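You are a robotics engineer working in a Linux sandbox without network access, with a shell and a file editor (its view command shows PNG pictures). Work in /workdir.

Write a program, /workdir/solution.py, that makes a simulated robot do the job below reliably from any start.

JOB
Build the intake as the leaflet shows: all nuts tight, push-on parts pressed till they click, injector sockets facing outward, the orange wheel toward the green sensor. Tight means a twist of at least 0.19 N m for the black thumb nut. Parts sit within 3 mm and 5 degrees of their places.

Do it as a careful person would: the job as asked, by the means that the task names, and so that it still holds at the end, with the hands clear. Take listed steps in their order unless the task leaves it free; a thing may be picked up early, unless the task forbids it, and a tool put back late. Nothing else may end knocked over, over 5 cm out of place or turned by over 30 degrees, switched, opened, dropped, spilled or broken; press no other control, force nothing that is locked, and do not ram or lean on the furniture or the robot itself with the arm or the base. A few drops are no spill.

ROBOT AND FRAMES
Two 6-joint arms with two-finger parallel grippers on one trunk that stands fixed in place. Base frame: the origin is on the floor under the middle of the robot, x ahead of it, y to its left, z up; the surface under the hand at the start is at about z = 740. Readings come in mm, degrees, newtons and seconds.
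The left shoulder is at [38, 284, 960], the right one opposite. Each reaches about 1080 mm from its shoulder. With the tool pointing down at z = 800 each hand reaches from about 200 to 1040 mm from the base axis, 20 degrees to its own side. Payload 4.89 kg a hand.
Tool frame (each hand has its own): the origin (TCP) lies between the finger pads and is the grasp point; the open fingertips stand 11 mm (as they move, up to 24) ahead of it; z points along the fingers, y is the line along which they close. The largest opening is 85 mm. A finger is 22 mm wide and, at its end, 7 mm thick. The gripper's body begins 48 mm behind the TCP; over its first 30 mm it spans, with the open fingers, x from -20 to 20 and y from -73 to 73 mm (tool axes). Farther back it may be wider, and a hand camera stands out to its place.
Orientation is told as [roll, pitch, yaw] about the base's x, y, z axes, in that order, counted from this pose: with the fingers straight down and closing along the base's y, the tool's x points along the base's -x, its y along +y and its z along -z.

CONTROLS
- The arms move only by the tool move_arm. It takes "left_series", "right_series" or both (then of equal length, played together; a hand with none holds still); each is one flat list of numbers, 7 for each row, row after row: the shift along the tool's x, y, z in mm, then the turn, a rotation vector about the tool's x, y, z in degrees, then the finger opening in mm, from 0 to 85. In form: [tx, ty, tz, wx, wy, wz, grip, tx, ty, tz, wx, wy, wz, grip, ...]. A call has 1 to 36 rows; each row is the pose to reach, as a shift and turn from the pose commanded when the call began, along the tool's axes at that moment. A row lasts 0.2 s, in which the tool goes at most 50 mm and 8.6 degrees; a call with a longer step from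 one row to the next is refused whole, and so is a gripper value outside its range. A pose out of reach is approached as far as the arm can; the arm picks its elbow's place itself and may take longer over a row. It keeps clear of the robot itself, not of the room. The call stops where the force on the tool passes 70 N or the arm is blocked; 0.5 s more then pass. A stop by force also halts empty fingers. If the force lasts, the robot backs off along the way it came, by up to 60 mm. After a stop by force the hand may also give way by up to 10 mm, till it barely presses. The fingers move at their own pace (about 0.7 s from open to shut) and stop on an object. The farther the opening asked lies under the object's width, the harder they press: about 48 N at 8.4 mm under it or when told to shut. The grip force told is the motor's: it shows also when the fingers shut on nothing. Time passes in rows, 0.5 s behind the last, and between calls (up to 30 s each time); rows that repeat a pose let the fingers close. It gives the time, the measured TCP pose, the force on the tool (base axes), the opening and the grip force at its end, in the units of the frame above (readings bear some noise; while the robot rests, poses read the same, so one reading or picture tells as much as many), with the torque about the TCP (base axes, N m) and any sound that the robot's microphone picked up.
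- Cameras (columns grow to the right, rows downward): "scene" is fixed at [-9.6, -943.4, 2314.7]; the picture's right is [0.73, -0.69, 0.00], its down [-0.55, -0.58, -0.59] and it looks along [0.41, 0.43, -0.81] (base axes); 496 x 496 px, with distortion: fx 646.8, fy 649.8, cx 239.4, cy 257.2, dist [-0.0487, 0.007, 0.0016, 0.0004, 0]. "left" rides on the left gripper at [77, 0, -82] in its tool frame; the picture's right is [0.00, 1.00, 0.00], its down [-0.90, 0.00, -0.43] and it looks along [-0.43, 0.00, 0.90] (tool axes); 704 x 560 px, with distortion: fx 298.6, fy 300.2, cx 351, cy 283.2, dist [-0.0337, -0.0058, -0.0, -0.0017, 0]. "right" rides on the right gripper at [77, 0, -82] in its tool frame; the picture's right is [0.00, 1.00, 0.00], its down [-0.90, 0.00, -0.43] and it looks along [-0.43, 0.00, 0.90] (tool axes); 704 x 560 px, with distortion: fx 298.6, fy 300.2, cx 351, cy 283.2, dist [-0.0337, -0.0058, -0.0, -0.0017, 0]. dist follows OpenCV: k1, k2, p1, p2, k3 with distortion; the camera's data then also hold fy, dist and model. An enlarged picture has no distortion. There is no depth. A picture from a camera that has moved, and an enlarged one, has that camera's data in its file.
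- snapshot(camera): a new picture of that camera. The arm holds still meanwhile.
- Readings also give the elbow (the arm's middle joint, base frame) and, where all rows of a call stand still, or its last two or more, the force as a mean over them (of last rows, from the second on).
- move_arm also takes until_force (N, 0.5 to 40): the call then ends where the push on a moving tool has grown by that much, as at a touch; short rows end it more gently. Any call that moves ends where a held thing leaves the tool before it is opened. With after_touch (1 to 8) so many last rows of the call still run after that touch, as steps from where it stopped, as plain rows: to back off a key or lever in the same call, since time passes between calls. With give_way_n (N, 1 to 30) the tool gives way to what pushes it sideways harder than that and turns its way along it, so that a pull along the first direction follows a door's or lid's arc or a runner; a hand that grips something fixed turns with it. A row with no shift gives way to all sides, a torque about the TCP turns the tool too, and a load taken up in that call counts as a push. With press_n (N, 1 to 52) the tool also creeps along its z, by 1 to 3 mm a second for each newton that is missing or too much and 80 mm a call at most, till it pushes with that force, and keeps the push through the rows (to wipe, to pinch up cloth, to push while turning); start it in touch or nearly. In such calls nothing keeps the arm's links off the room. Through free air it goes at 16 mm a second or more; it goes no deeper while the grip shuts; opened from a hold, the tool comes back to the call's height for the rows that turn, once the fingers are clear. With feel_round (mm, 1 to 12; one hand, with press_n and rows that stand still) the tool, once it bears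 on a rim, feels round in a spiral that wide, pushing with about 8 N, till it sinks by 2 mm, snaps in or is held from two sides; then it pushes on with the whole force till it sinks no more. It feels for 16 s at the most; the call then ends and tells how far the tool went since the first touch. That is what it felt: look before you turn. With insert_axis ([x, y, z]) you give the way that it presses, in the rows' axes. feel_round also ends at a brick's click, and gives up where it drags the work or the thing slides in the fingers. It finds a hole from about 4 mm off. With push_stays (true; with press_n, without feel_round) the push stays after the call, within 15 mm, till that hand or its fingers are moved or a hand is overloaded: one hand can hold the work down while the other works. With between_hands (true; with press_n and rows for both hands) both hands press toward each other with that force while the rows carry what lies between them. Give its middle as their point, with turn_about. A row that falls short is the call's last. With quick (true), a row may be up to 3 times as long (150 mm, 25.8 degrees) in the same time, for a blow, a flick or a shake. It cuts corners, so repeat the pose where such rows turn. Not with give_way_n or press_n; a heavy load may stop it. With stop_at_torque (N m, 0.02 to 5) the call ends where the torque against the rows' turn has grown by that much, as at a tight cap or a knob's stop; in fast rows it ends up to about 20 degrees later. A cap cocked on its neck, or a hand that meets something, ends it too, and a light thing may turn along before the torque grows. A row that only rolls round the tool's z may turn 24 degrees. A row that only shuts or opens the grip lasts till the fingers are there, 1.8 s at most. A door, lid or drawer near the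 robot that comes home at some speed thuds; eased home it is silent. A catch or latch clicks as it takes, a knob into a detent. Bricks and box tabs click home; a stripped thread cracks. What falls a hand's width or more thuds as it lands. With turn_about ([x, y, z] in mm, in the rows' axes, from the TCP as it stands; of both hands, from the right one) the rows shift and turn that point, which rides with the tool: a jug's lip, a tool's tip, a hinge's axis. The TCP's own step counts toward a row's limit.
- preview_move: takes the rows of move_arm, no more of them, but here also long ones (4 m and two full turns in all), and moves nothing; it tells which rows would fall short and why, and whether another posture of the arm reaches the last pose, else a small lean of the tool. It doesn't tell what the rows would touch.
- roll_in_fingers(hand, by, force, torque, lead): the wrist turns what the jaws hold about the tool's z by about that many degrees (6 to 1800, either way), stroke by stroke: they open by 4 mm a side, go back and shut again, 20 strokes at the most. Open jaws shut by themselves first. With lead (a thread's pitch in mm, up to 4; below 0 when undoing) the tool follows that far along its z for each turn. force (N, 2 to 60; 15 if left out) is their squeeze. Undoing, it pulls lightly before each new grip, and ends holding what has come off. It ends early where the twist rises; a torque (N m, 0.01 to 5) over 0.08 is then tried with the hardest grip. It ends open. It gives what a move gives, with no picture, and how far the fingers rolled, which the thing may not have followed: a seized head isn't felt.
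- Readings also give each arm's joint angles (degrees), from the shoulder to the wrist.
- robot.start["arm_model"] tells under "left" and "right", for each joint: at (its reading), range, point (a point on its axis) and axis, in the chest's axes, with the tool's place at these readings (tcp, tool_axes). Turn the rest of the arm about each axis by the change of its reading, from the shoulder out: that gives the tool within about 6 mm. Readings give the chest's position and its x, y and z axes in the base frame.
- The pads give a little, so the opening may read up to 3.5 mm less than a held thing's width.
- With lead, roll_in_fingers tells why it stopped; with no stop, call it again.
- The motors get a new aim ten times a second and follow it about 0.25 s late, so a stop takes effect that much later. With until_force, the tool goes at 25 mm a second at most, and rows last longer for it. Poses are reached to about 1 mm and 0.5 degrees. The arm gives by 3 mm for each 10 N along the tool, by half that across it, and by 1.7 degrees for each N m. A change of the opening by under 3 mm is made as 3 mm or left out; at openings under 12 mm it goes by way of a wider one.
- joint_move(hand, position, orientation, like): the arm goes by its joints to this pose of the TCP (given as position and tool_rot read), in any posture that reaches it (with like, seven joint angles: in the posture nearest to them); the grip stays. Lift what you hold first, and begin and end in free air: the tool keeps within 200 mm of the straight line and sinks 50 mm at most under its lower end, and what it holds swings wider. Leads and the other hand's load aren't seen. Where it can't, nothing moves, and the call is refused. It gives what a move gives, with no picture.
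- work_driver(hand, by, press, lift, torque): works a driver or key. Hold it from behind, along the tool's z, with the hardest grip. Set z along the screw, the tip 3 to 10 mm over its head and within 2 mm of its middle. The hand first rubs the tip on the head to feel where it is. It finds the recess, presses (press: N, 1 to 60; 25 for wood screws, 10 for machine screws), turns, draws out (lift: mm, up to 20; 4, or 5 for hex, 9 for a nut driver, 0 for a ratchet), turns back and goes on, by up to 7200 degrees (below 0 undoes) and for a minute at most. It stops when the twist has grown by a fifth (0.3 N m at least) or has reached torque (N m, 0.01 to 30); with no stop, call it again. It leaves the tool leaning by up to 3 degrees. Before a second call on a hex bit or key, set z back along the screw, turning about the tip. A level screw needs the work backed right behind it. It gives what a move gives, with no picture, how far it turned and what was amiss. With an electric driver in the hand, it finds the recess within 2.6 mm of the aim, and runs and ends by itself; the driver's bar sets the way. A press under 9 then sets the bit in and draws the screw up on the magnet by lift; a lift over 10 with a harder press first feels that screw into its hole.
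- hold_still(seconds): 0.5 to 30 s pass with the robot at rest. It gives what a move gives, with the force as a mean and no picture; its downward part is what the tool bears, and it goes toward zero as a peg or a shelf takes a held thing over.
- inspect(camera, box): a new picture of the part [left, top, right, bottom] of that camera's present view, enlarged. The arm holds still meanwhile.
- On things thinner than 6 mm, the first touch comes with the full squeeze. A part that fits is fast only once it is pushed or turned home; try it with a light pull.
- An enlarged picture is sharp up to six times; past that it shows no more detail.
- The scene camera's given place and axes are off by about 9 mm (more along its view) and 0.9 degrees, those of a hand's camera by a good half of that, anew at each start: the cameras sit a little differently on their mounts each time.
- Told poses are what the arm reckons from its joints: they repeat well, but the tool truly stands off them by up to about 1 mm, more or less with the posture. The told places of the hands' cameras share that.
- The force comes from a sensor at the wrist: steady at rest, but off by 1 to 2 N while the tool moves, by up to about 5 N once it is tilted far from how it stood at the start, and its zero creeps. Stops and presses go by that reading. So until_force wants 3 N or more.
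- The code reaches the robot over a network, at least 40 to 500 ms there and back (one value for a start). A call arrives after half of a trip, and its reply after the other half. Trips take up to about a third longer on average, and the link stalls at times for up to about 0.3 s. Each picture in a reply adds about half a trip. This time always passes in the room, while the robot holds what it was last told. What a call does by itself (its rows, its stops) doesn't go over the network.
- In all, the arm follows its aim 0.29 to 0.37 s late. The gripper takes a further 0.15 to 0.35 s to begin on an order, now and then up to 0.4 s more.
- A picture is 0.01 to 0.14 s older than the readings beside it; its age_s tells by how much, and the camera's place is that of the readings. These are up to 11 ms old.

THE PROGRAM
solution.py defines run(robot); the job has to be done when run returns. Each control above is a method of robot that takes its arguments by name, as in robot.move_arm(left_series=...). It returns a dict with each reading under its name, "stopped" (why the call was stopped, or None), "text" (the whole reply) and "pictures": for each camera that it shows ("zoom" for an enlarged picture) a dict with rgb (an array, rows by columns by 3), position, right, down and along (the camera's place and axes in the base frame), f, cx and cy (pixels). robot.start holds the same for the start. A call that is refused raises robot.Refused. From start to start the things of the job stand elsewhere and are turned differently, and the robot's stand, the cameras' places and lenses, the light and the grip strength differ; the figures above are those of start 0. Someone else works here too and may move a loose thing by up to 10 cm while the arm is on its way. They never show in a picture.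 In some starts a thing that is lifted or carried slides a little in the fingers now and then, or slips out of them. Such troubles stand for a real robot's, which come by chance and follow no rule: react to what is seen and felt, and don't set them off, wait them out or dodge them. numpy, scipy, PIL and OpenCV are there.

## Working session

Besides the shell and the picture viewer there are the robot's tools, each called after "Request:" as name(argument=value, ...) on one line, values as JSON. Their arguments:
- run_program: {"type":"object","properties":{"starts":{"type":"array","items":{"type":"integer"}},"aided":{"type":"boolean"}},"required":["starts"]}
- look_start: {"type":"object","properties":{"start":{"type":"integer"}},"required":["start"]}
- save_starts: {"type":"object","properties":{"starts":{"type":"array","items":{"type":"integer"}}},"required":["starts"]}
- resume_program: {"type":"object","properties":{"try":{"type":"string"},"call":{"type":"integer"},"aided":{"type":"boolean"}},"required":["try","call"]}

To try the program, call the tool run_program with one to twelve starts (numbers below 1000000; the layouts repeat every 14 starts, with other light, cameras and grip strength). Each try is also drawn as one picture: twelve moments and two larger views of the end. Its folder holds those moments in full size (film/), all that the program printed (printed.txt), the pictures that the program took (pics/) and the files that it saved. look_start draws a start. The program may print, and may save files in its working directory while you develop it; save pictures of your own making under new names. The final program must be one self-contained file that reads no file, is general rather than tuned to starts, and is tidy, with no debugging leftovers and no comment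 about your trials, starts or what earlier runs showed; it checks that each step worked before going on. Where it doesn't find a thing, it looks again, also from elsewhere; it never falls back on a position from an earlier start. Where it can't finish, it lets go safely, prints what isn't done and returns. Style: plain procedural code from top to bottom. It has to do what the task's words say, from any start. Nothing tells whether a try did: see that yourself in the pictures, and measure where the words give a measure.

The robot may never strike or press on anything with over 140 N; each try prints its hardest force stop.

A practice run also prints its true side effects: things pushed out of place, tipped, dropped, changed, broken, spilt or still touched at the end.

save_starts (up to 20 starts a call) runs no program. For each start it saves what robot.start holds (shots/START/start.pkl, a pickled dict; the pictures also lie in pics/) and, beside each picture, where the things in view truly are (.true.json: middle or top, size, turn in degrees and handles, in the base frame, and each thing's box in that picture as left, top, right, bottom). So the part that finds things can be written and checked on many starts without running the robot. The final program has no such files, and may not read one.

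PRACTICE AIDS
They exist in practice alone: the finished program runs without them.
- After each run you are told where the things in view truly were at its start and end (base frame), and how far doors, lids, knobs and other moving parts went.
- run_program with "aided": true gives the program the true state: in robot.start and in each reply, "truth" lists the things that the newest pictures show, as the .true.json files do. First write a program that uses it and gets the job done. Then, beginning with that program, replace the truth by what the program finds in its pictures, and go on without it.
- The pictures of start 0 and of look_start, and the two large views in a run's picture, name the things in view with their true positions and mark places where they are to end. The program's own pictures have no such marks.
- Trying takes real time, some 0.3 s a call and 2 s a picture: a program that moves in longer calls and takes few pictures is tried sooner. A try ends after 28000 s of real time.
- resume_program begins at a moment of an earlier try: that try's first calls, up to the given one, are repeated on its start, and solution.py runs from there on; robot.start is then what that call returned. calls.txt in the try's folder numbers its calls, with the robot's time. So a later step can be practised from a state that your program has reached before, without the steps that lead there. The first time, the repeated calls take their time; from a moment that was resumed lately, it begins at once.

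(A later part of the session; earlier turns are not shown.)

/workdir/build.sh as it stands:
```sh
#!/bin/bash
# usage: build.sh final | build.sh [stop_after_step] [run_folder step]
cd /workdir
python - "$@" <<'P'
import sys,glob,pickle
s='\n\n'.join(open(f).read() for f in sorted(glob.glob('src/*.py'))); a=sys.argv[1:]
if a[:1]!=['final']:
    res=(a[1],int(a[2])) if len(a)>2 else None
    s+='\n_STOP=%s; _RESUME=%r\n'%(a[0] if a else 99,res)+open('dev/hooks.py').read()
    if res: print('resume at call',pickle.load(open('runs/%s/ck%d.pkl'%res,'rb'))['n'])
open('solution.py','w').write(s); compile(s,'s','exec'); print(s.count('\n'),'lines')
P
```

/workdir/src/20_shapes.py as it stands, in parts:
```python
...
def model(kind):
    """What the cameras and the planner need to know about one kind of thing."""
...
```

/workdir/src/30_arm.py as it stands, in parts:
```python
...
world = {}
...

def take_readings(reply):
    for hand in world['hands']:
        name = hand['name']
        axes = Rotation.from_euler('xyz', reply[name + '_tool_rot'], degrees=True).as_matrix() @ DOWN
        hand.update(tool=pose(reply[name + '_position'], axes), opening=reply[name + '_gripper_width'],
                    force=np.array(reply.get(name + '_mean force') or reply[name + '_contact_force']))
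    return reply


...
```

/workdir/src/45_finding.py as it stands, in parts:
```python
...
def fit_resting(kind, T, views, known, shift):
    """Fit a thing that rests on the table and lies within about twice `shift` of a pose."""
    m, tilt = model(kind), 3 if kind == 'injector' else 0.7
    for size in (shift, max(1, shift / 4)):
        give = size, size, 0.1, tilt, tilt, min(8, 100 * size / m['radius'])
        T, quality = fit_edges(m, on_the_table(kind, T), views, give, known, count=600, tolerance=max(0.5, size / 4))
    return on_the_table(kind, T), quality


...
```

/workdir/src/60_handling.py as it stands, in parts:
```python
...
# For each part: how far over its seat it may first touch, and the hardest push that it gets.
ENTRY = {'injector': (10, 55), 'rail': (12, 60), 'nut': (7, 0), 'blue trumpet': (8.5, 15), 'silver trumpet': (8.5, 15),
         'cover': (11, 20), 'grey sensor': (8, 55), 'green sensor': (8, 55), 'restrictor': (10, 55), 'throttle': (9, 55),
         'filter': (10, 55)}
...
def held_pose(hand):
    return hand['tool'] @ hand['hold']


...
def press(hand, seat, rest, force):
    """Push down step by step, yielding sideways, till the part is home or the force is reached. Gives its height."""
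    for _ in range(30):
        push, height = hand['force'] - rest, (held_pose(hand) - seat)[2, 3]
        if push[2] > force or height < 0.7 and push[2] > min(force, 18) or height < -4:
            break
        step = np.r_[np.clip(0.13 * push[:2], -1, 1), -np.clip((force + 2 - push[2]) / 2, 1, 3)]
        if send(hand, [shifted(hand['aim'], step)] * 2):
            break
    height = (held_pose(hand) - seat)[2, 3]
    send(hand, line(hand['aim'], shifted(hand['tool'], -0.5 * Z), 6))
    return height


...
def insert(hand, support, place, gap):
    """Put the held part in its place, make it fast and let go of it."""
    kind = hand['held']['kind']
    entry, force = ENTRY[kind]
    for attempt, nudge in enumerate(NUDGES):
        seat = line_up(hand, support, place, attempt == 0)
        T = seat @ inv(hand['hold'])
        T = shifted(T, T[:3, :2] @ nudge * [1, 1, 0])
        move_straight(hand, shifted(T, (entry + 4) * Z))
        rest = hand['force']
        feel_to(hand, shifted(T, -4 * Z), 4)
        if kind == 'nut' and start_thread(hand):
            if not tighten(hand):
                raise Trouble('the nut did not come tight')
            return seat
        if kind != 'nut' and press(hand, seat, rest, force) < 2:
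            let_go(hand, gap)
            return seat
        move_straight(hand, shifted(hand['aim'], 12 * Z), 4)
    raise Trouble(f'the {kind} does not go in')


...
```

```bash
cd /workdir && cat src/70_job.py dev/hooks.py dev/lib.py; grep -v "REPLY move_arm {\"" runs/013_start0/log.txt | cut -c1-200 | sed -n '175,400p'
```

```text
# ---------------------------------------------------------------- the job

# The leaflet's steps: the part, the thing that carries it, and its place there.
STEPS = ([('injector', 'base', (BOSS_X, y, 16)) for y in ROW] + [('rail', 'base', (BOSS_X, 0, 60))]
         + [('nut', 'base', (x, y, 87)) for x, y in RAIL_STUDS]
         + [(colour + ' trumpet', 'base', (0, y, 38.5)) for colour, y in zip(('silver', 'blue', 'blue', 'silver'), ROW)]
         + [('cover', 'base', (0, 0, 62))] + [('nut', 'base', (x, y, 66)) for x, y in COVER_STUDS]
         + [('grey sensor', 'cover', (0, 82, 45)), ('green sensor', 'cover', (0, -82, 45)),
            ('restrictor', 'cover', (0, 0, 48)), ('throttle', 'cover', (0, 0, 101)), ('filter', 'cover', (0, 0, 128))])


def route_for(thing, seats):
    limits = (1, 5) if thing['kind'] == 'nut' else (17, 32)
    return next(filter(None, (plan_route(thing, seats, limit) for limit in limits)), None)


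def choose(kind, seats):
    """A loose part of a kind, and the first leg of its route if there is one."""
    if not any(t['kind'] == kind and t['loose'] for t in world['things']):
        look_for(kind)
    choices = [(thing, route_for(thing, seats)) for thing in world['things'] if thing['kind'] == kind and thing['loose']]
    if not choices:
        raise Trouble(f'no {kind} is to be seen')
    return min(choices, key=lambda c: 5 * c[0].get('tries', 0) + (c[1]['cost'] + 10 * (not c[1]['last']) if c[1] else 100))


def fetch(kind, seats):
    """Take a part in hand in a way that suits its seat. Gives the leg that leads there."""
    thing, leg = choose(kind, seats)
    thing['tries'] = thing.get('tries', 0) + 1
    for _ in range(6):
        if leg:
            set_grip(leg['hand'], leg['width'] + 2 * leg['pick_room'][0])
        examine(thing, [leg['hand']] if leg else world['hands'], thing['pose'] @ leg['hold'] if leg else None)
        looked_with, leg = leg and leg['hand'], route_for(thing, seats)
        if not leg:
            break
        if leg['hand'] is looked_with:
            pick_up(thing, leg)
            if 'second' in leg:
                hand_over(leg['hand'], leg['second'])
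            if leg['last']:
                return leg.get('second', leg)
            put_down(leg['hand'], leg['goal'], leg['room'][0])
            leg = route_for(thing, seats)
    raise Trouble(f'the {kind} cannot be taken from where it lies')


def do_step(kind, carrier, at):
    support = thing_of(carrier)
    seats = support['pose'] @ pose(at) @ spins(15 if kind in ROUND else 180 if kind == 'grey sensor' else 360)
    leg = fetch(kind, seats)
    hand = leg['hand']
    thing = hand['held']
    seat = insert(hand, support, inv(support['pose']) @ leg['goal'], leg['room'][0])
    check_seated(hand, thing, seat)


def keep_trying(action, *arguments):
    """Do something, starting afresh after trouble. Tells whether it got done."""
    for _ in range(8):
        try:
            recover()
            action(*arguments)
            return True
        except (Trouble, world['robot'].Refused) as trouble:
            print('Trouble:', trouble)
    return False


def get_ready():
    for hand in world['hands']:
        calibrate(hand)
    survey()


def clear_hands():
    for hand in world['hands']:
        park(hand)


def set_up(robot):
    world.update({'robot': robot, 'things': [], 'last seen': {}, 'wood': np.log([200, 165, 115], dtype=np.float32)})
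    world['hands'] = [dict(name=name, side=side, shoulder=np.array([60, 420 * side, 960]), mount=CAMERA, held=None,
                           grip=85, lens=robot.start['pictures'][name]) for name, side in (('left', 1), ('right', -1))]
    take_readings(robot.start)
    for hand in world['hands']:
        hand['aim'] = hand['tool']


def run(robot):
    cv2.setNumThreads(1)
    set_up(robot)
    left_to_do = list(STEPS)
    if keep_trying(get_ready):
        while left_to_do and keep_trying(do_step, *left_to_do[0]):
            left_to_do.pop(0)
    keep_trying(clear_hands)
    print('Not done: ' + ', '.join(step[0] for step in left_to_do) if left_to_do else 'The intake is built.')

# ================= DEV HOOKS
import time as _time, pickle as _pk, os as _os, traceback as _tb, resource as _rs
np.set_printoptions(precision=1, suppress=True, linewidth=200)
_D = dict(n=0, clock=0, depth=0, step=0, stack=[], nv=0)
_LOG = open('log.txt', 'w'); _VF = open('views.pkl', 'wb')
def _log(*a): print('%4d %6.1f' % (_D['n'], _D['clock']), ' ' * _D['depth'], *a, file=_LOG, flush=True)
class _Rob:
    def __init__(s, r): s.r = r; s.start = r.start; s.Refused = r.Refused
    def __getattr__(s, name):
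        def f(**k):
            try: r = getattr(s.r, name)(**k)
            except Exception as e: _log('REFUSED', name, e); raise
            _D['n'] += 1; _D['clock'] = r.get('clock', _D['clock'])
            ex = {a: b for a, b in r.items() if not a.startswith(('left_', 'right_', 'chest', 'stopped in')) and a not in ('text', 'clock', 'truth', 'pictures') and b is not None}
            if ex and not (len(ex) == 1 and 'until_force' in k and 'push' in str(ex.get('stopped'))): _log('REPLY', name, ex)
            _D['reply'] = r
            if 'press' in _D['stack'] or 'start_thread' in _D['stack'] or name == 'roll_in_fingers':
                h = _D['hand']; n = h['name']; T = pose(r[n + '_position'], Rotation.from_euler('xyz', r[n + '_tool_rot'], degrees=True).as_matrix() @ DOWN) @ h['hold']
                _log('  .', (T - _D['seat'])[:3, 3], 'F', np.array(r[n + '_contact_force']), 'M', r[n + '_moment'], 'w', r[n + '_gripper_width'])
            return r
        return f
def _brief(x):
    if isinstance(x, dict): return x.get('name') or (x.get('kind') and '%s%s' % (x['kind'], centre_of(x).round())) or ('hold' in x and 'leg[%s w%.0f %s last=%s%s cost%.1f]' % (x['hand']['name'], x['width'], x['pick_room'], x.get('last'), ' H' * ('second' in x), x['cost'])) or 'dict'
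    if isinstance(x, np.ndarray): return str(x[:3, 3]) + 'l%.0f' % lean(x) if x.shape == (4, 4) else str(x) if x.size < 4 else 'arr'
    if isinstance(x, (list, tuple)): return '(' + ','.join(map(_brief, x)) + ')' if len(x) < 4 else 'n%d' % len(x)
    return '%.2f' % x if isinstance(x, float) else str(x)[:30]
def _wrap(name):
    g = globals()[name]
    def f(*a, **k):
        _log(name, *map(_brief, a)); _D['depth'] += 1; _D['stack'].append(name)
        if name == 'line_up': _D['hand'] = a[0]
        try:
            r = g(*a, **k)
            if name == 'line_up': _D['seat'] = r
            if r is not None and name not in ('look_at_held', 'overview', 'views_of', 'go_and_see', 'line_up', 'insert'): _log('->', _brief(r))
            if name == 'grasp': _log('width', a[0]['opening'], 'lean %.0f' % lean(a[2]))
            return r
        except Trouble as e:
            if not getattr(e, 'seen', 0): e.seen = 1; _log('TROUBLE', e)
            raise
        finally: _D['depth'] -= 1; _D['stack'].pop()
    globals()[name] = f
for _n in 'calibrate survey look_for forget find_again examine grasp put_down hand_over line_up press start_thread tighten insert check_seated lay_aside route_for look_at_held'.split():
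    if _n in globals(): _wrap(_n)
for _n in globals().get('_MORE', '').split(): _wrap(_n)
def _things(): return [{k: v for k, v in t.items() if k not in ('patches', 'drawn')} for t in world['things']]
_take = take_view
def take_view(hand, *a, **k):
    v = _take(hand, *a, **k); v['id'] = _D['n']; o = other(hand)
    _pk.dump(dict(id=v['id'], rgb=cv2.imencode('.jpg', v['rgb'], [1, 93, cv2.IMWRITE_JPEG_SAMPLING_FACTOR, cv2.IMWRITE_JPEG_SAMPLING_FACTOR_444])[1], f=v['f'], centre=v['centre'], camera=v['camera'], tool=v['tool'], opening=hand['opening'], other=(o['opening'], o['tool']),
                  things=_things(), stack=list(_D['stack']), hold=hand.get('hold'), held=hand['held'] and hand['held']['kind'], table=world.get('table'), wood=world['wood'], truth=_D['reply'].get('truth'), step=_D['step']), _VF); _VF.flush()
    return v
_fit = fit_edges
def fit_edges(m, expected, views, give, *a, **k):
    T, q = _fit(m, expected, views, give, *a, **k); top = _D['stack'][-1] if _D['stack'] else ''
    if top not in ('survey', 'find_again', 'look_for') and '_search' not in _D['stack'] and views:
        kind = next((n for n in PIECES if model(n) is m), 'pads'); R = views[0]['tool'][:3, :3] if top in ('look_at_held', 'hand_over') else np.eye(3)
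        _log('fit', kind, 'v', [v.get('id') for v in views], 'q%.2f' % q, (apply(T, m['centre']) - apply(expected, m['centre'])) @ R, rotvec(T @ inv(expected)) @ R)
        _pk.dump(dict(fit=kind, ids=[v.get('id') for v in views], T=T, expected=expected, q=q, top=top, give=give), _VF)
    return T, q
_search = search
def search(kind, *a, **k):
    _D['stack'].append('_search')
    try: r = _search(kind, *a, **k)
    finally: _D['stack'].pop()
    _log('search', kind, [v.get('id') for v in a[0]][-2:], ' '.join('%.2f(%.2f)@%.0f,%.0f' % (x[0], x[2] if len(x) > 2 else 0, *apply(x[1], model(kind)['centre'])[:2]) for x in r[:6])); return r
_do = do_step
def do_step(*a):
    i = _D['step'] = STEPS.index(a); _log('=== STEP', i, a[0], 'cpu %.0f' % _time.process_time())
    if not _os.path.exists('ck%d.pkl' % i):
        _pk.dump(dict(n=_D['n'], things=_things(), table=world['table'], wood=world['wood'], hands=[{k: v for k, v in h.items() if k not in ('lens',)} | dict(lens={k: (v if k != 'rgb' else np.zeros(v.shape[:2] + (0,))) for k, v in h['lens'].items()}) for h in world['hands']]), open('ck%d.pkl' % i, 'wb'))
    if i > _STOP: raise SystemError('stop')
    return _do(*a)
_run = run
def run(robot):
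    global set_up, get_ready
    rob = _Rob(robot); steps = list(STEPS)
    if _RESUME:
        c = _pk.load(open('/workdir/runs/%s/ck%d.pkl' % _RESUME, 'rb')); _D['n'] = c['n']
        def set_up(r): world.update({'robot': r, 'last seen': {}}, **{k: c[k] for k in ('things', 'table', 'wood', 'hands')}); STEPS[:] = steps[_RESUME[1]:]
        def get_ready(): STEPS[:] = steps
    try: _run(rob)
    except SystemError: pass
    except Exception: _log(_tb.format_exc()); print(_tb.format_exc()[-700:])
    _log('END cpu %.0f rss %d' % (_time.process_time(), _rs.getrusage(0).ru_maxrss / 1024))
import glob,pickle,time,sys
for f in sorted(glob.glob('/workdir/src/*.py')): exec(compile(open(f).read(),f,'exec'))
np.set_printoptions(precision=2,suppress=True,linewidth=170)
REF={**pickle.load(open('/workdir/data/ref_a.pkl','rb')),**pickle.load(open('/workdir/data/ref_b.pkl','rb'))}
def load(f): return [dict(p,rgb=cv2.imdecode(p['rgb'],1)) for p in pickle.load(open(f,'rb'))]
def sheet(ims,n,f='/workdir/v/a.png'):
    h=max(i.shape[0] for i in ims); w=max(i.shape[1] for i in ims)
    ims=[np.pad(i,((0,h-i.shape[0]),(0,w-i.shape[1]),(0,0))) for i in ims]; ims+=[ims[0]*0]*(-len(ims)%n)
    cv2.imwrite(f,np.vstack([np.hstack(ims[k:k+n]) for k in range(0,len(ims),n)]))
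def bright(rgb,g=.7): return np.ascontiguousarray((255*(rgb[...,::-1]/255.)**g).astype('u1'))
def draw(im,view,m,T,col=(0,255,0),known=(),r=12):
    e=visible_edges(m,T,view,known)
    for u,v in project(view,apply(T,e[:,0])): cv2.circle(im,(int(u*16),int(v*16)),r,col,-1,cv2.LINE_AA,4)
import json
world={}
MOUNTS=pickle.load(open('/workdir/data/mounts.pkl','rb'))
NAMES={'red fuel rail':'rail','carbon plenum cover':'cover','short silver trumpet':'silver trumpet','long blue trumpet':'blue trumpet','fuel injector':'injector','black thumb nut':'nut','grey pressure sensor':'grey sensor','green temperature sensor':'green sensor'}
def truth(n):
    out=[]
    for c in ('scene','left','right'):
        for t in json.load(open(f'/workdir/shots/{n}/pics/000_{c}.true.json'))['things']:
            if not any(norm(np.subtract(t['centre'],o['centre']))<2 for o in out): out.append(t)
    return out
def survey_views(n,tags=('survey',),low=False):
    V=[]
    for p in load(f'/workdir/data/s{n}.pkl'):
        if p['tag'] in tags and (low or p['position'][2]>1050):
            h=p['hand']; v=make_view(p,dict(mount=MOUNTS[n,h])); v['grippers']=[(gripper_pieces(85),v['tool'])]; V.append(v)
    return V
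PAL=np.array([(120,190,230),(60,100,130),(0,0,0),(90,80,80),(170,160,160),(255,255,255),(0,0,255),(30,0,110),(255,60,0),(0,160,0),(0,255,255),(0,130,255),(0,150,150),(120,200,120),(90,80,80),(255,0,255)],'u1')
def overlay(v,known,scale=1):
    im=bright(v['rgb'],.8)
    if scale!=1: im=cv2.resize(im,None,fx=scale,fy=scale,interpolation=cv2.INTER_CUBIC); v=dict(v,f=v['f']*scale,centre=(v['centre']+.5)*scale-.5,rgb=im)
    for t in known: draw(im,v,model(t['kind']),t['pose'],known=[k for k in known if k is not t],r=10)
    return im
def crop(v,P,rad,px=280):
    c=project(v,np.array(P,float)); r=rad*v['f']/((P-v['camera'][:3,3])@v['camera'][:3,2]); s=px/2/r
    M=np.array([[s,0,px/2-s*c[0]],[0,s,px/2-s*c[1]]]); w=dict(v,rgb=cv2.warpAffine(v['rgb'],M,(px,px),flags=cv2.INTER_CUBIC),f=v['f']*s,centre=M@np.r_[v['centre'],1]); w.pop('tone',0)
    w['shades']=cv2.warpAffine(shades(v),M,(px,px),flags=cv2.INTER_NEAREST); return w
 128  271.9   REPLY snapshot {'taken': ''}
 129  271.9   REPLY inspect {'3.05 times; it has an f, cx and cy of its own': ''}
 129  271.9   find_again injector[947. 190. 749.] (dict) 18
 129  271.9    search injector [129] 1.48(0.63)@948,189 0.96(0.58)@940,192 0.76(0.39)@945,190
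 129  271.9    -> True
 129  271.9   fit injector v [129] q0.86 [ 0.1 -0.  -0. ] [ 0.5 -0.3  0. ]
 129  271.9   fit injector v [129] q0.85 [-0.1  0.  -0. ] [0.2 0.  0. ]
 129  271.9  route_for injector[948. 189. 748.] arr
 129  271.9   -> leg[left w17 (6, 4, 0) last=True H cost5.3]
 130  274.9  grasp left injector[948. 189. 748.] [962.6 189.9 766.9]l10 17.00
 132  279.1   width 16.8 lean 10
 133  280.5  hand_over left leg[right w17 (6, 4, 0) last=None cost2.6]
 134  284.3   look_at_held left
 135  284.3    REPLY inspect {'2.21 times; it has an f, cx and cy of its own': ''}
 135  284.3    fit injector v [135] q0.84 [-0.2 -0.2 -0.3] [ 0.  -0.2 -0.4]
 135  284.3    fit injector v [135] q0.84 [-0.1 -0.2 -0.5] [ 0.1 -0.2 -0.4]
 139  292.9   REPLY inspect {'3.64 times; it has an f, cx and cy of its own': ''}
 139  292.9   fit injector v [139] q0.88 [ 0.2 -0.4  0.1] [ 0.3  0.1 -2. ]
 140  294.2   grasp right injector[509.  74. 993.] [ 495.4   79.1 1013.9]l31 17.00
 142  298.8    width 16.8 lean 31
 145  306.5  insert right base[ 773. -170.  788.] [-78. -32.  16.]l180 6
 145  306.5   line_up right base[ 773. -170.  788.] [-78. -32.  16.]l180 True
 146  311.4    look_at_held right
 147  311.4     REPLY inspect {'2.90 times; it has an f, cx and cy of its own': ''}
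 147  311.4     fit injector v [147] q0.83 [-0.2 -0.1 -0.1] [ 0.1  0.1 -0.1]
 147  311.4     fit injector v [147] q0.84 [-0.5 -0.1  0.2] [ 0.1  0.3 -0. ]
 148  311.4    REPLY snapshot {'taken': ''}
 148  311.4    fit base v [148, 147] q0.59 [ 0.3 -0.1 -2. ] [-0.3  0.2 -0.1]
 150  314.5   REPLY move_arm {'stopped': "stopped in row 4 (right hand): the force on the tool changed by as much as was asked; the commanded pose now lies on the row's line, as far along as the tool 
 150  314.5   press right [ 730.5 -201.8  755.7]l180 [ 1.  -0.6 -0.1] 55
 151  315.6      . [-0.2  0.   5.1] F [-1.6 -1.  -0.3] M [0.0, -0.01, 0.01] w 16.8
 152  316.6      . [-0.5  0.1  2.3] F [ 0.9 -2.3 -0.2] M [-0.01, -0.02, 0.01] w 16.8
 153  317.7      . [-0.7  0.   1.6] F [-0.5 -1.3  5.2] M [0.04, 0.09, 0.0] w 16.8
 154  318.8      . [-0.5 -0.1  1.5] F [-2.4 -1.9 10.3] M [0.05, 0.08, 0.01] w 16.8
 155  319.9      . [-0.4 -0.   1.4] F [-0.7 -1.7 16.1] M [0.04, 0.05, 0.01] w 16.8
 156  321.0      . [-0.4 -0.1  1.3] F [-1.7 -2.  22.1] M [0.02, 0.11, 0.0] w 16.8
 157  322.1      . [-0.3 -0.   0.5] F [-2.9 -2.2 27.1] M [-0.11, 0.31, 0.0] w 16.8
 158  323.3      . [-0.3 -0.   0.5] F [ 0.3 -4.9  0.6] M [0.03, 0.05, -0.01] w 16.8
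 158  323.3    -> 0.51
 160  327.3  check_seated right injector[ 725. -202.  782.] [ 730.5 -201.8  755.7]l180
 161  327.3   REPLY inspect {'3.23 times; it has an f, cx and cy of its own': ''}
 161  327.3   fit injector v [161] q0.90 [-0.1  0.1  0.5] [-0.2 -0.1  0. ]
 161  327.3  === STEP 3 injector cpu 112
 161  327.3  look_for injector
 164  335.7   REPLY snapshot {'taken': ''}
 164  335.7   search injector [164] 1.13(0.50)@629,177 0.85(0.31)@631,187 0.79(0.37)@619,181
 164  335.7  route_for injector[629. 177. 750.] arr
 164  335.7   -> leg[left w17 (6, 4, 0) last=True H cost3.5]
 165  338.1  examine injector[629. 177. 750.] (left) [646.6 176.8 771.7]l1
 167  341.3   REPLY snapshot {'taken': ''}
 168  341.3   REPLY inspect {'3.17 times; it has an f, cx and cy of its own': ''}
 168  341.3   find_again injector[629. 177. 750.] (dict) 18
 168  341.3    search injector [168] 1.47(0.65)@629,179 1.13(0.61)@626,179 0.95(0.54)@622,181
 168  341.3    -> True
 168  341.3   fit injector v [168] q0.83 [ 0.  0. -0.] [ 0.8 -0.2  0. ]
 168  341.3   fit injector v [168] q0.82 [ 0.  0. -0.] [ 0.6 -0.1  0. ]
 168  341.3  route_for injector[629. 179. 748.] arr
 168  341.3   -> leg[left w17 (6, 4, 0) last=True H cost3.5]
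 169  344.0  grasp left injector[629. 179. 748.] [646.6 180.1 766.8]l1 17.00
 171  347.9   width 16.8 lean 1
 172  349.4  hand_over left leg[right w17 (6, 4, 0) last=None cost1.8]
 173  352.4   look_at_held left
 174  352.4    REPLY inspect {'2.23 times; it has an f, cx and cy of its own': ''}
 174  352.4    fit injector v [174] q0.87 [ 0.1 -0.2  0. ] [ 0.  -0.1 -1.3]
 174  352.4    fit injector v [174] q0.88 [ 0.1 -0.2  0. ] [ 0.  -0.2 -1.3]
 178  361.1   REPLY inspect {'3.59 times; it has an f, cx and cy of its own': ''}
 178  361.1   fit injector v [178] q0.90 [ 0.1 -0.  -0.1] [ 0.1  0.3 -0.5]
 179  362.4   grasp right injector[508.  75. 993.] [ 496.3   79.4 1011.7]l30 17.00
 181  367.0    width 16.8 lean 30
 184  374.9  insert right base[ 773. -170.  788.] [-78. -96.  16.]l180 6
 184  374.9   line_up right base[ 773. -170.  788.] [-78. -96.  16.]l180 True
 185  380.1    look_at_held right
 186  380.1     REPLY inspect {'2.84 times; it has an f, cx and cy of its own': ''}
 186  380.1     fit injector v [186] q0.83 [ 0.  -0.1 -0. ] [0.1 0.2 0. ]
 186  380.1     fit injector v [186] q0.83 [-0.1 -0.1  0.2] [0.1 0.3 0.1]
 187  380.1    REPLY snapshot {'taken': ''}
 187  380.1    fit base v [187, 186] q0.59 [-0.4  0.1 -1.6] [-0.3  0.2  0. ]
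 189  383.4   REPLY move_arm {'stopped': "stopped in row 4 (right hand): the force on the tool changed by as much as was asked; the commanded pose now lies on the row's line, as far along as the tool 
 189  383.4   press right [ 730.1 -265.8  755.9]l180 [-0.3 -0.6  0. ] 55
 190  384.4      . [ 0.3 -0.2  4.6] F [ 0.4 -0.7  0.2] M [-0.03, 0.08, -0.01] w 16.8
 191  385.5      . [0.4 0.  1.6] F [ 0.8 -0.6  0.4] M [0.06, 0.12, -0.01] w 16.8
 192  386.6      . [0.4 0.  1.2] F [-0.6 -1.2  5.4] M [0.11, 0.12, 0.01] w 16.8
 193  387.7      . [0.5 0.  1.2] F [-2.2 -1.2 11.1] M [0.07, 0.19, 0.01] w 16.8
 194  388.8      . [0.5 0.  1.1] F [-4.1 -1.3 17.5] M [0.05, 0.25, 0.01] w 16.8
 195  389.9      . [ 0.5 -0.1  1.1] F [-1.8 -1.5 23. ] M [0.12, 0.14, 0.01] w 16.8
 196  391.0      . [ 0.5 -0.1  1. ] F [-3.7 -1.5 28.8] M [0.07, 0.22, 0.0] w 16.8
 197  392.1      . [ 0.7 -0.1  0.9] F [-5.1 -1.9 34.8] M [0.08, 0.24, 0.01] w 16.8
 198  393.1      . [ 0.4 -0.3 -0.5] F [-6.5 -0.9 38.8] M [0.14, 0.12, 0.01] w 16.8
 199  394.6      . [ 0.1 -0.3 -0.5] F [-0.1 -1.4 -0.1] M [0.15, -0.05, 0.01] w 16.8
 199  394.6    -> -0.47
 201  398.4  check_seated right injector[ 725. -266.  781.] [ 730.1 -265.8  755.9]l180
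 202  398.4   REPLY inspect {'3.15 times; it has an f, cx and cy of its own': ''}
 202  398.4   fit injector v [202] q0.91 [0.  0.1 0.5] [ 0.1 -0.1  0.7]
 202  398.4  === STEP 4 rail cpu 115
 202  398.4  route_for rail[730.  72. 754.] arr
 202  398.4   -> leg[right w19 (6, 4, 0) last=True cost4.2]
 203  400.4  examine rail[730.  72. 754.] (right) [737.   57.5 774.9]l0
 205  404.1   REPLY snapshot {'taken': ''}
 206  404.1   REPLY inspect {'1.26 times; it has an f, cx and cy of its own': ''}
 206  404.1   find_again rail[730.  72. 754.] (dict,dict) 18
 206  404.1    search rail [206, 205] 1.45(0.82)@731,72 1.00(0.63)@749,70 0.86(0.62)@727,64
 206  404.1    -> True
 206  404.1   fit rail v [206, 205] q0.61 [-0.1 -0.  -0. ] [-0.2  0.1  0. ]
 206  404.1   fit rail v [206, 205] q0.61 [-0.1 -0.  -0. ] [-0.2  0.1 -0. ]
 206  404.1  route_for rail[730.  72. 755.] arr
 206  404.1   -> leg[right w19 (6, 4, 0) last=True cost4.3]
 207  407.2  grasp right rail[730.  72. 755.] [737.6  57.  775.9]l1 19
 209  411.9   width 19.9 lean 1
 210  413.4  insert right base[ 773. -170.  788.] [-78.  -0.  60.]l180 6
 210  413.4   line_up right base[ 773. -170.  788.] [-78.  -0.  60.]l180 True
 211  418.3    look_at_held right
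 212  418.3     REPLY inspect {'0.81 times; it has an f, cx and cy of its own': ''}
 212  418.3     fit rail v [212] q0.72 [ 0.  -0.2  0.6] [-0.   0.   0.1]
 212  418.3     fit rail v [212] q0.73 [-0.  -0.2  0.9] [ 0.  -0.   0.1]
 213  418.3    REPLY snapshot {'taken': ''}
 213  418.3    fit base v [213, 212] q0.60 [-0.3 -0.2 -2. ] [-0.2  0.3 -0. ]
 215  421.6   REPLY move_arm {'stopped': "stopped in row 5 (right hand): the force on the tool changed by as much as was asked; the commanded pose now lies on the row's line, as far along as the tool 
 215  421.6   press right [ 729.8 -170.2  799.8]l180 [ 0.  -0.7 -2. ] 60
 216  422.7      . [0.1 0.2 2.3] F [ 0.  -0.4 -2.4] M [0.07, -0.02, 0.01] w 19.9
 217  423.8      . [ 0.2  0.  -0.1] F [ 0.1 -0.9 -1.4] M [0.15, 0.03, 0.01] w 19.9
 218  424.8      . [ 0.3  0.  -0.7] F [-0.2 -1.7  3.2] M [0.24, 0.13, -0.03] w 19.9
 219  425.9      . [ 0.3  0.  -0.7] F [-0.9 -0.7  9.2] M [0.0, 0.22, -0.02] w 19.9
 220  427.0      . [ 0.5  0.  -0.8] F [-1.5 -1.  13.4] M [-0.09, 0.23, -0.11] w 19.9
 221  428.1      . [ 0.7  0.  -0.8] F [-4.7 -1.6 21.1] M [-0.02, 0.39, -0.01] w 19.9
 222  429.2      . [ 0.1  0.5 -0.8] F [ 1.1 -0.3 -0.4] M [-0.04, 0.17, 0.01] w 19.9
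 222  429.2    -> -0.84
 224  432.8  check_seated right rail[ 716. -178.  812.] [ 729.8 -170.2  799.8]l180
 225  432.8   REPLY inspect {'0.81 times; it has an f, cx and cy of its own': ''}
 225  432.8   fit rail v [225] q0.72 [ 0.8  0.  -1. ] [-0.3  0.2 -0.1]
 225  432.8  === STEP 5 nut cpu 117
 225  432.8  END cpu 117 rss 275
```

```bash
cd /workdir && grep -n "heard" runs/013_start0/log.txt | sed 's/"right joints.*\],//' | cut -c1-200; sed -n 40,44p runs/013_start0/calls.txt | cut -c1-400; sed -n 120,128p runs/013_start0/log.txt | cut -c1-100; grep -A12 " 120  253.6" runs/013_start0/log.txt | cut -c1-150; cat runs/013_start0/printed.txt
```

```text
163:  78  177.2    REPLY move_arm { 'heard': 'snap'}
239: 115  248.2    REPLY move_arm { 'heard': 'snap'}
324: 157  322.1    REPLY move_arm { 'heard': 'snap'}
407: 198  393.1    REPLY move_arm { 'heard': 'snap'}
40 112.4 s move_arm
41 113.9 s move_arm
42 115.4 s move_arm
43 117.7 s move_arm
44 120.2 s move_arm
  55  142.7   REPLY move_arm {"right joints allow a turn about the tool's z of": [60.0, -280.0]}
  56  144.2   REPLY move_arm {"right joints allow a turn about the tool's z of": [60.0, -280.0]}
  57  144.2   REPLY inspect {'3.60 times; it has an f, cx and cy of its own': ''}
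  57  144.2   fit injector v [57] q0.87 [0.2 0.3 0.3] [-0.4  0.1 -1.9]
  58  145.5   REPLY move_arm {"right joints allow a turn about the tool's z of": [60.0, -280.0]}
  58  145.5   grasp right injector[531. -84. 993.] [ 536.2  -96.6 1011.5]l30 17.00
  59  147.8    REPLY move_arm {"right joints allow a turn about the tool's z of": [60.0, -280.0]}
  60  150.1    REPLY move_arm {"right joints allow a turn about the tool's z of": [60.0, -280.0]}
  60  150.1    width 17.2 lean 30
 120  253.6    REPLY move_arm {"right joints allow a turn about the tool's z of": [150.0, -190.0]}
 120  253.6      . [-0.2 -0.3  0.2] F [-3.  -2.2 47.8] M [-0.01, 0.18, -0.02] w 16.8
 121  255.3    REPLY move_arm {"right joints allow a turn about the tool's z of": [150.0, -190.0]}
 121  255.3      . [-0.1 -0.3  0.2] F [-0.2 -0.9  2.1] M [0.16, -0.01, -0.01] w 16.8
 121  255.3    -> 0.19
 122  257.6   REPLY move_arm {"right joints allow a turn about the tool's z of": [150.0, -190.0]}
 123  259.1   REPLY move_arm {"right joints allow a turn about the tool's z of": [150.0, -190.0]}
 123  259.1  check_seated right injector[ 725. -138.  782.] [ 730.3 -137.9  755.7]l180
 124  259.1   REPLY inspect {'3.17 times; it has an f, cx and cy of its own': ''}
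 124  259.1   fit injector v [124] q0.90 [-0.   0.1  0.4] [ 0.1 -0.   0.5]
 124  259.1  === STEP 2 injector cpu 109
 124  259.1  route_for injector[947. 190. 749.] arr
 124  259.1   -> leg[left w17 (6, 4, 0) last=True H cost6.2]
 125  261.4  REPLY move_arm {"left joints allow a turn about the tool's z of": [130.0, -210.0]}
Trouble: the injector slipped out
```

```bash
cd /workdir && python - <<'P'
import re
def sub(f,a,b):
    s=open(f).read(); assert s.count(a)==1,(f,a,s.count(a)); open(f,'w').write(s.replace(a,b))
sub('src/30_arm.py',"def take_readings(reply):\n","def take_readings(reply):\n    world['clicks'] += 'snap' in (reply.get('heard') or '')\n")
sub('src/70_job.py',"'things': [], 'last seen': {},","'things': [], 'last seen': {}, 'clicks': 0,")
sub('dev/hooks.py',"'last seen': {}}","'last seen': {}, 'clicks': 0}")
sub('dev/hooks.py',"not a.startswith(('left_', 'right_', 'chest', 'stopped in'))","not a.startswith(('left', 'right', 'chest', 'stopped in', 'taken')) and 'times; it' not in a")
sub('dev/hooks.py',"'push' in str(ex.get('stopped'))","'changed by as much' in str(ex.get('stopped'))")
sub('src/60_handling.py',"""    for _ in range(30):
        push, height = hand['force'] - rest, (held_pose(hand) - seat)[2, 3]
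        if push[2] > force or height < 0.7 and push[2] > min(force, 18) or height < -4:
            break""","""    for _ in range(30):
        push, height = hand['force'] - rest, (held_pose(hand) - seat)[2, 3]
        if push[2] > force or world['clicks'] or height < -4:
            break""")
sub('src/60_handling.py',"        rest = hand['force']\n","        rest, world['clicks'] = hand['force'], 0\n")
sub('src/60_handling.py',"'blue trumpet': (8.5, 15), 'silver trumpet': (8.5, 15),\n         'cover': (11, 20)","'blue trumpet': (8.5, 45), 'silver trumpet': (8.5, 45),\n         'cover': (11, 45)")
sub('src/45_finding.py',"m, tilt = model(kind), 3 if kind == 'injector' else 0.7","m, tilt = model(kind), 0.05 if abs(T[2, 2]) > 0.999 else 3 if kind == 'injector' else 0.7")
P
./build.sh 99 013_start0 4
```

```text
resume at call 202
1729 lines
```

Request:
resume_program(try="013_start0", call=202)

```text
start 0: the program ran to its end; ended at 1272 s after 360 calls; force stops 0; side effects: none; picture: runs/014_start0/film.png
truly, at the start (base frame, mm): red fuel rail middle [731.0, 72.0, 754.0], turned 174.0 degrees; carbon plenum cover middle [572.0, -169.0, 769.0], turned -86.0 degrees; short silver trumpet middle [592.0, -531.0, 758.0], turned -136.0 degrees; long blue trumpet middle [890.0, -217.0, 767.0], turned 80.0 degrees; long blue trumpet middle [785.0, -599.0, 767.0], turned 171.0 degrees; short silver trumpet middle [729.0, -381.0, 758.0], turned 158.0 degrees; fuel injector middle [807.0, 349.0, 748.0], turned 69.0 degrees; fuel injector middle [626.0, 191.0, 748.0], turned -109.0 degrees; fuel injector middle [948.0, 189.0, 748.0], turned -108.0 degrees; fuel injector middle [665.0, -113.0, 750.0], turned 148.0 degrees; black thumb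 nut middle [535.0, 140.0, 747.0], turned -81.0 degrees; black thumb nut middle [723.0, 295.0, 747.0], turned -29.0 degrees; black thumb nut middle [795.0, 252.0, 747.0], turned 17.0 degrees; black thumb nut middle [600.0, 318.0, 747.0], turned -80.0 degrees; grey pressure sensor middle [588.0, -404.0, 750.0], turned -29.0 degrees; green temperature sensor middle [736.0, -658.0, 749.0], turned 163.0 degrees
truly, at the end (base frame, mm): red fuel rail middle [716.0, -178.0, 813.0], turned -90.0 degrees; carbon plenum cover middle [572.0, -169.0, 769.0], turned -86.0 degrees; short silver trumpet middle [592.0, -531.0, 758.0], turned -136.0 degrees; long blue trumpet middle [890.0, -217.0, 767.0], turned 80.0 degrees; long blue trumpet middle [785.0, -599.0, 767.0], turned 171.0 degrees; short silver trumpet middle [729.0, -381.0, 758.0], turned 158.0 degrees; fuel injector middle [725.0, -266.0, 782.0], turned -89.0 degrees; fuel injector middle [725.0, -202.0, 782.0], turned -90.0 degrees; fuel injector middle [725.0, -138.0, 782.0], turned -89.0 degrees; black thumb nut middle [584.0, 194.0, 751.0], turned 176.0 degrees; black thumb nut middle [640.0, 404.0, 747.0], turned -26.0 degrees; black thumb nut middle [702.0, -106.0, 834.0], turned 44.0 degrees; black thumb nut middle [560.0, 345.0, 747.0], turned -54.0 degrees; grey pressure sensor middle [588.0, -404.0, 750.0], turned -29.0 degrees; green temperature sensor middle [736.0, -658.0, 749.0], turned 163.0 degrees; white restrictor middle [830.0, -473.0, 764.0], turned -24.0 degrees
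Trouble: the nut cannot be taken from where it lies
Trouble: the fingers missed the nut
Trouble: the nut cannot be taken from where it lies
Trouble: the nut slipped out
Trouble: the nut cannot be taken from where it lies
Trouble: the right arm has no free way
Trouble: the right arm has no free way
Trouble: the right arm has no free way
Trouble: the right arm has no free way
Trouble: the right arm has no free way
Trouble: the right arm has no free way
Trouble: the right arm has no free way
Trouble: the right arm has no free way
Trouble: the right arm has no free way
Trouble: the right arm has no free way
Trouble: the right arm has no free way
Trouble: the right arm has no free way
Trouble: the right arm has no free way
Trouble: the right arm has no free way
Not done: nut, silver trumpet, blue trumpet, blue trumpet, silver trumpet, cover, nut, nut, grey sensor, green sensor, restrictor, throttle, filter
```

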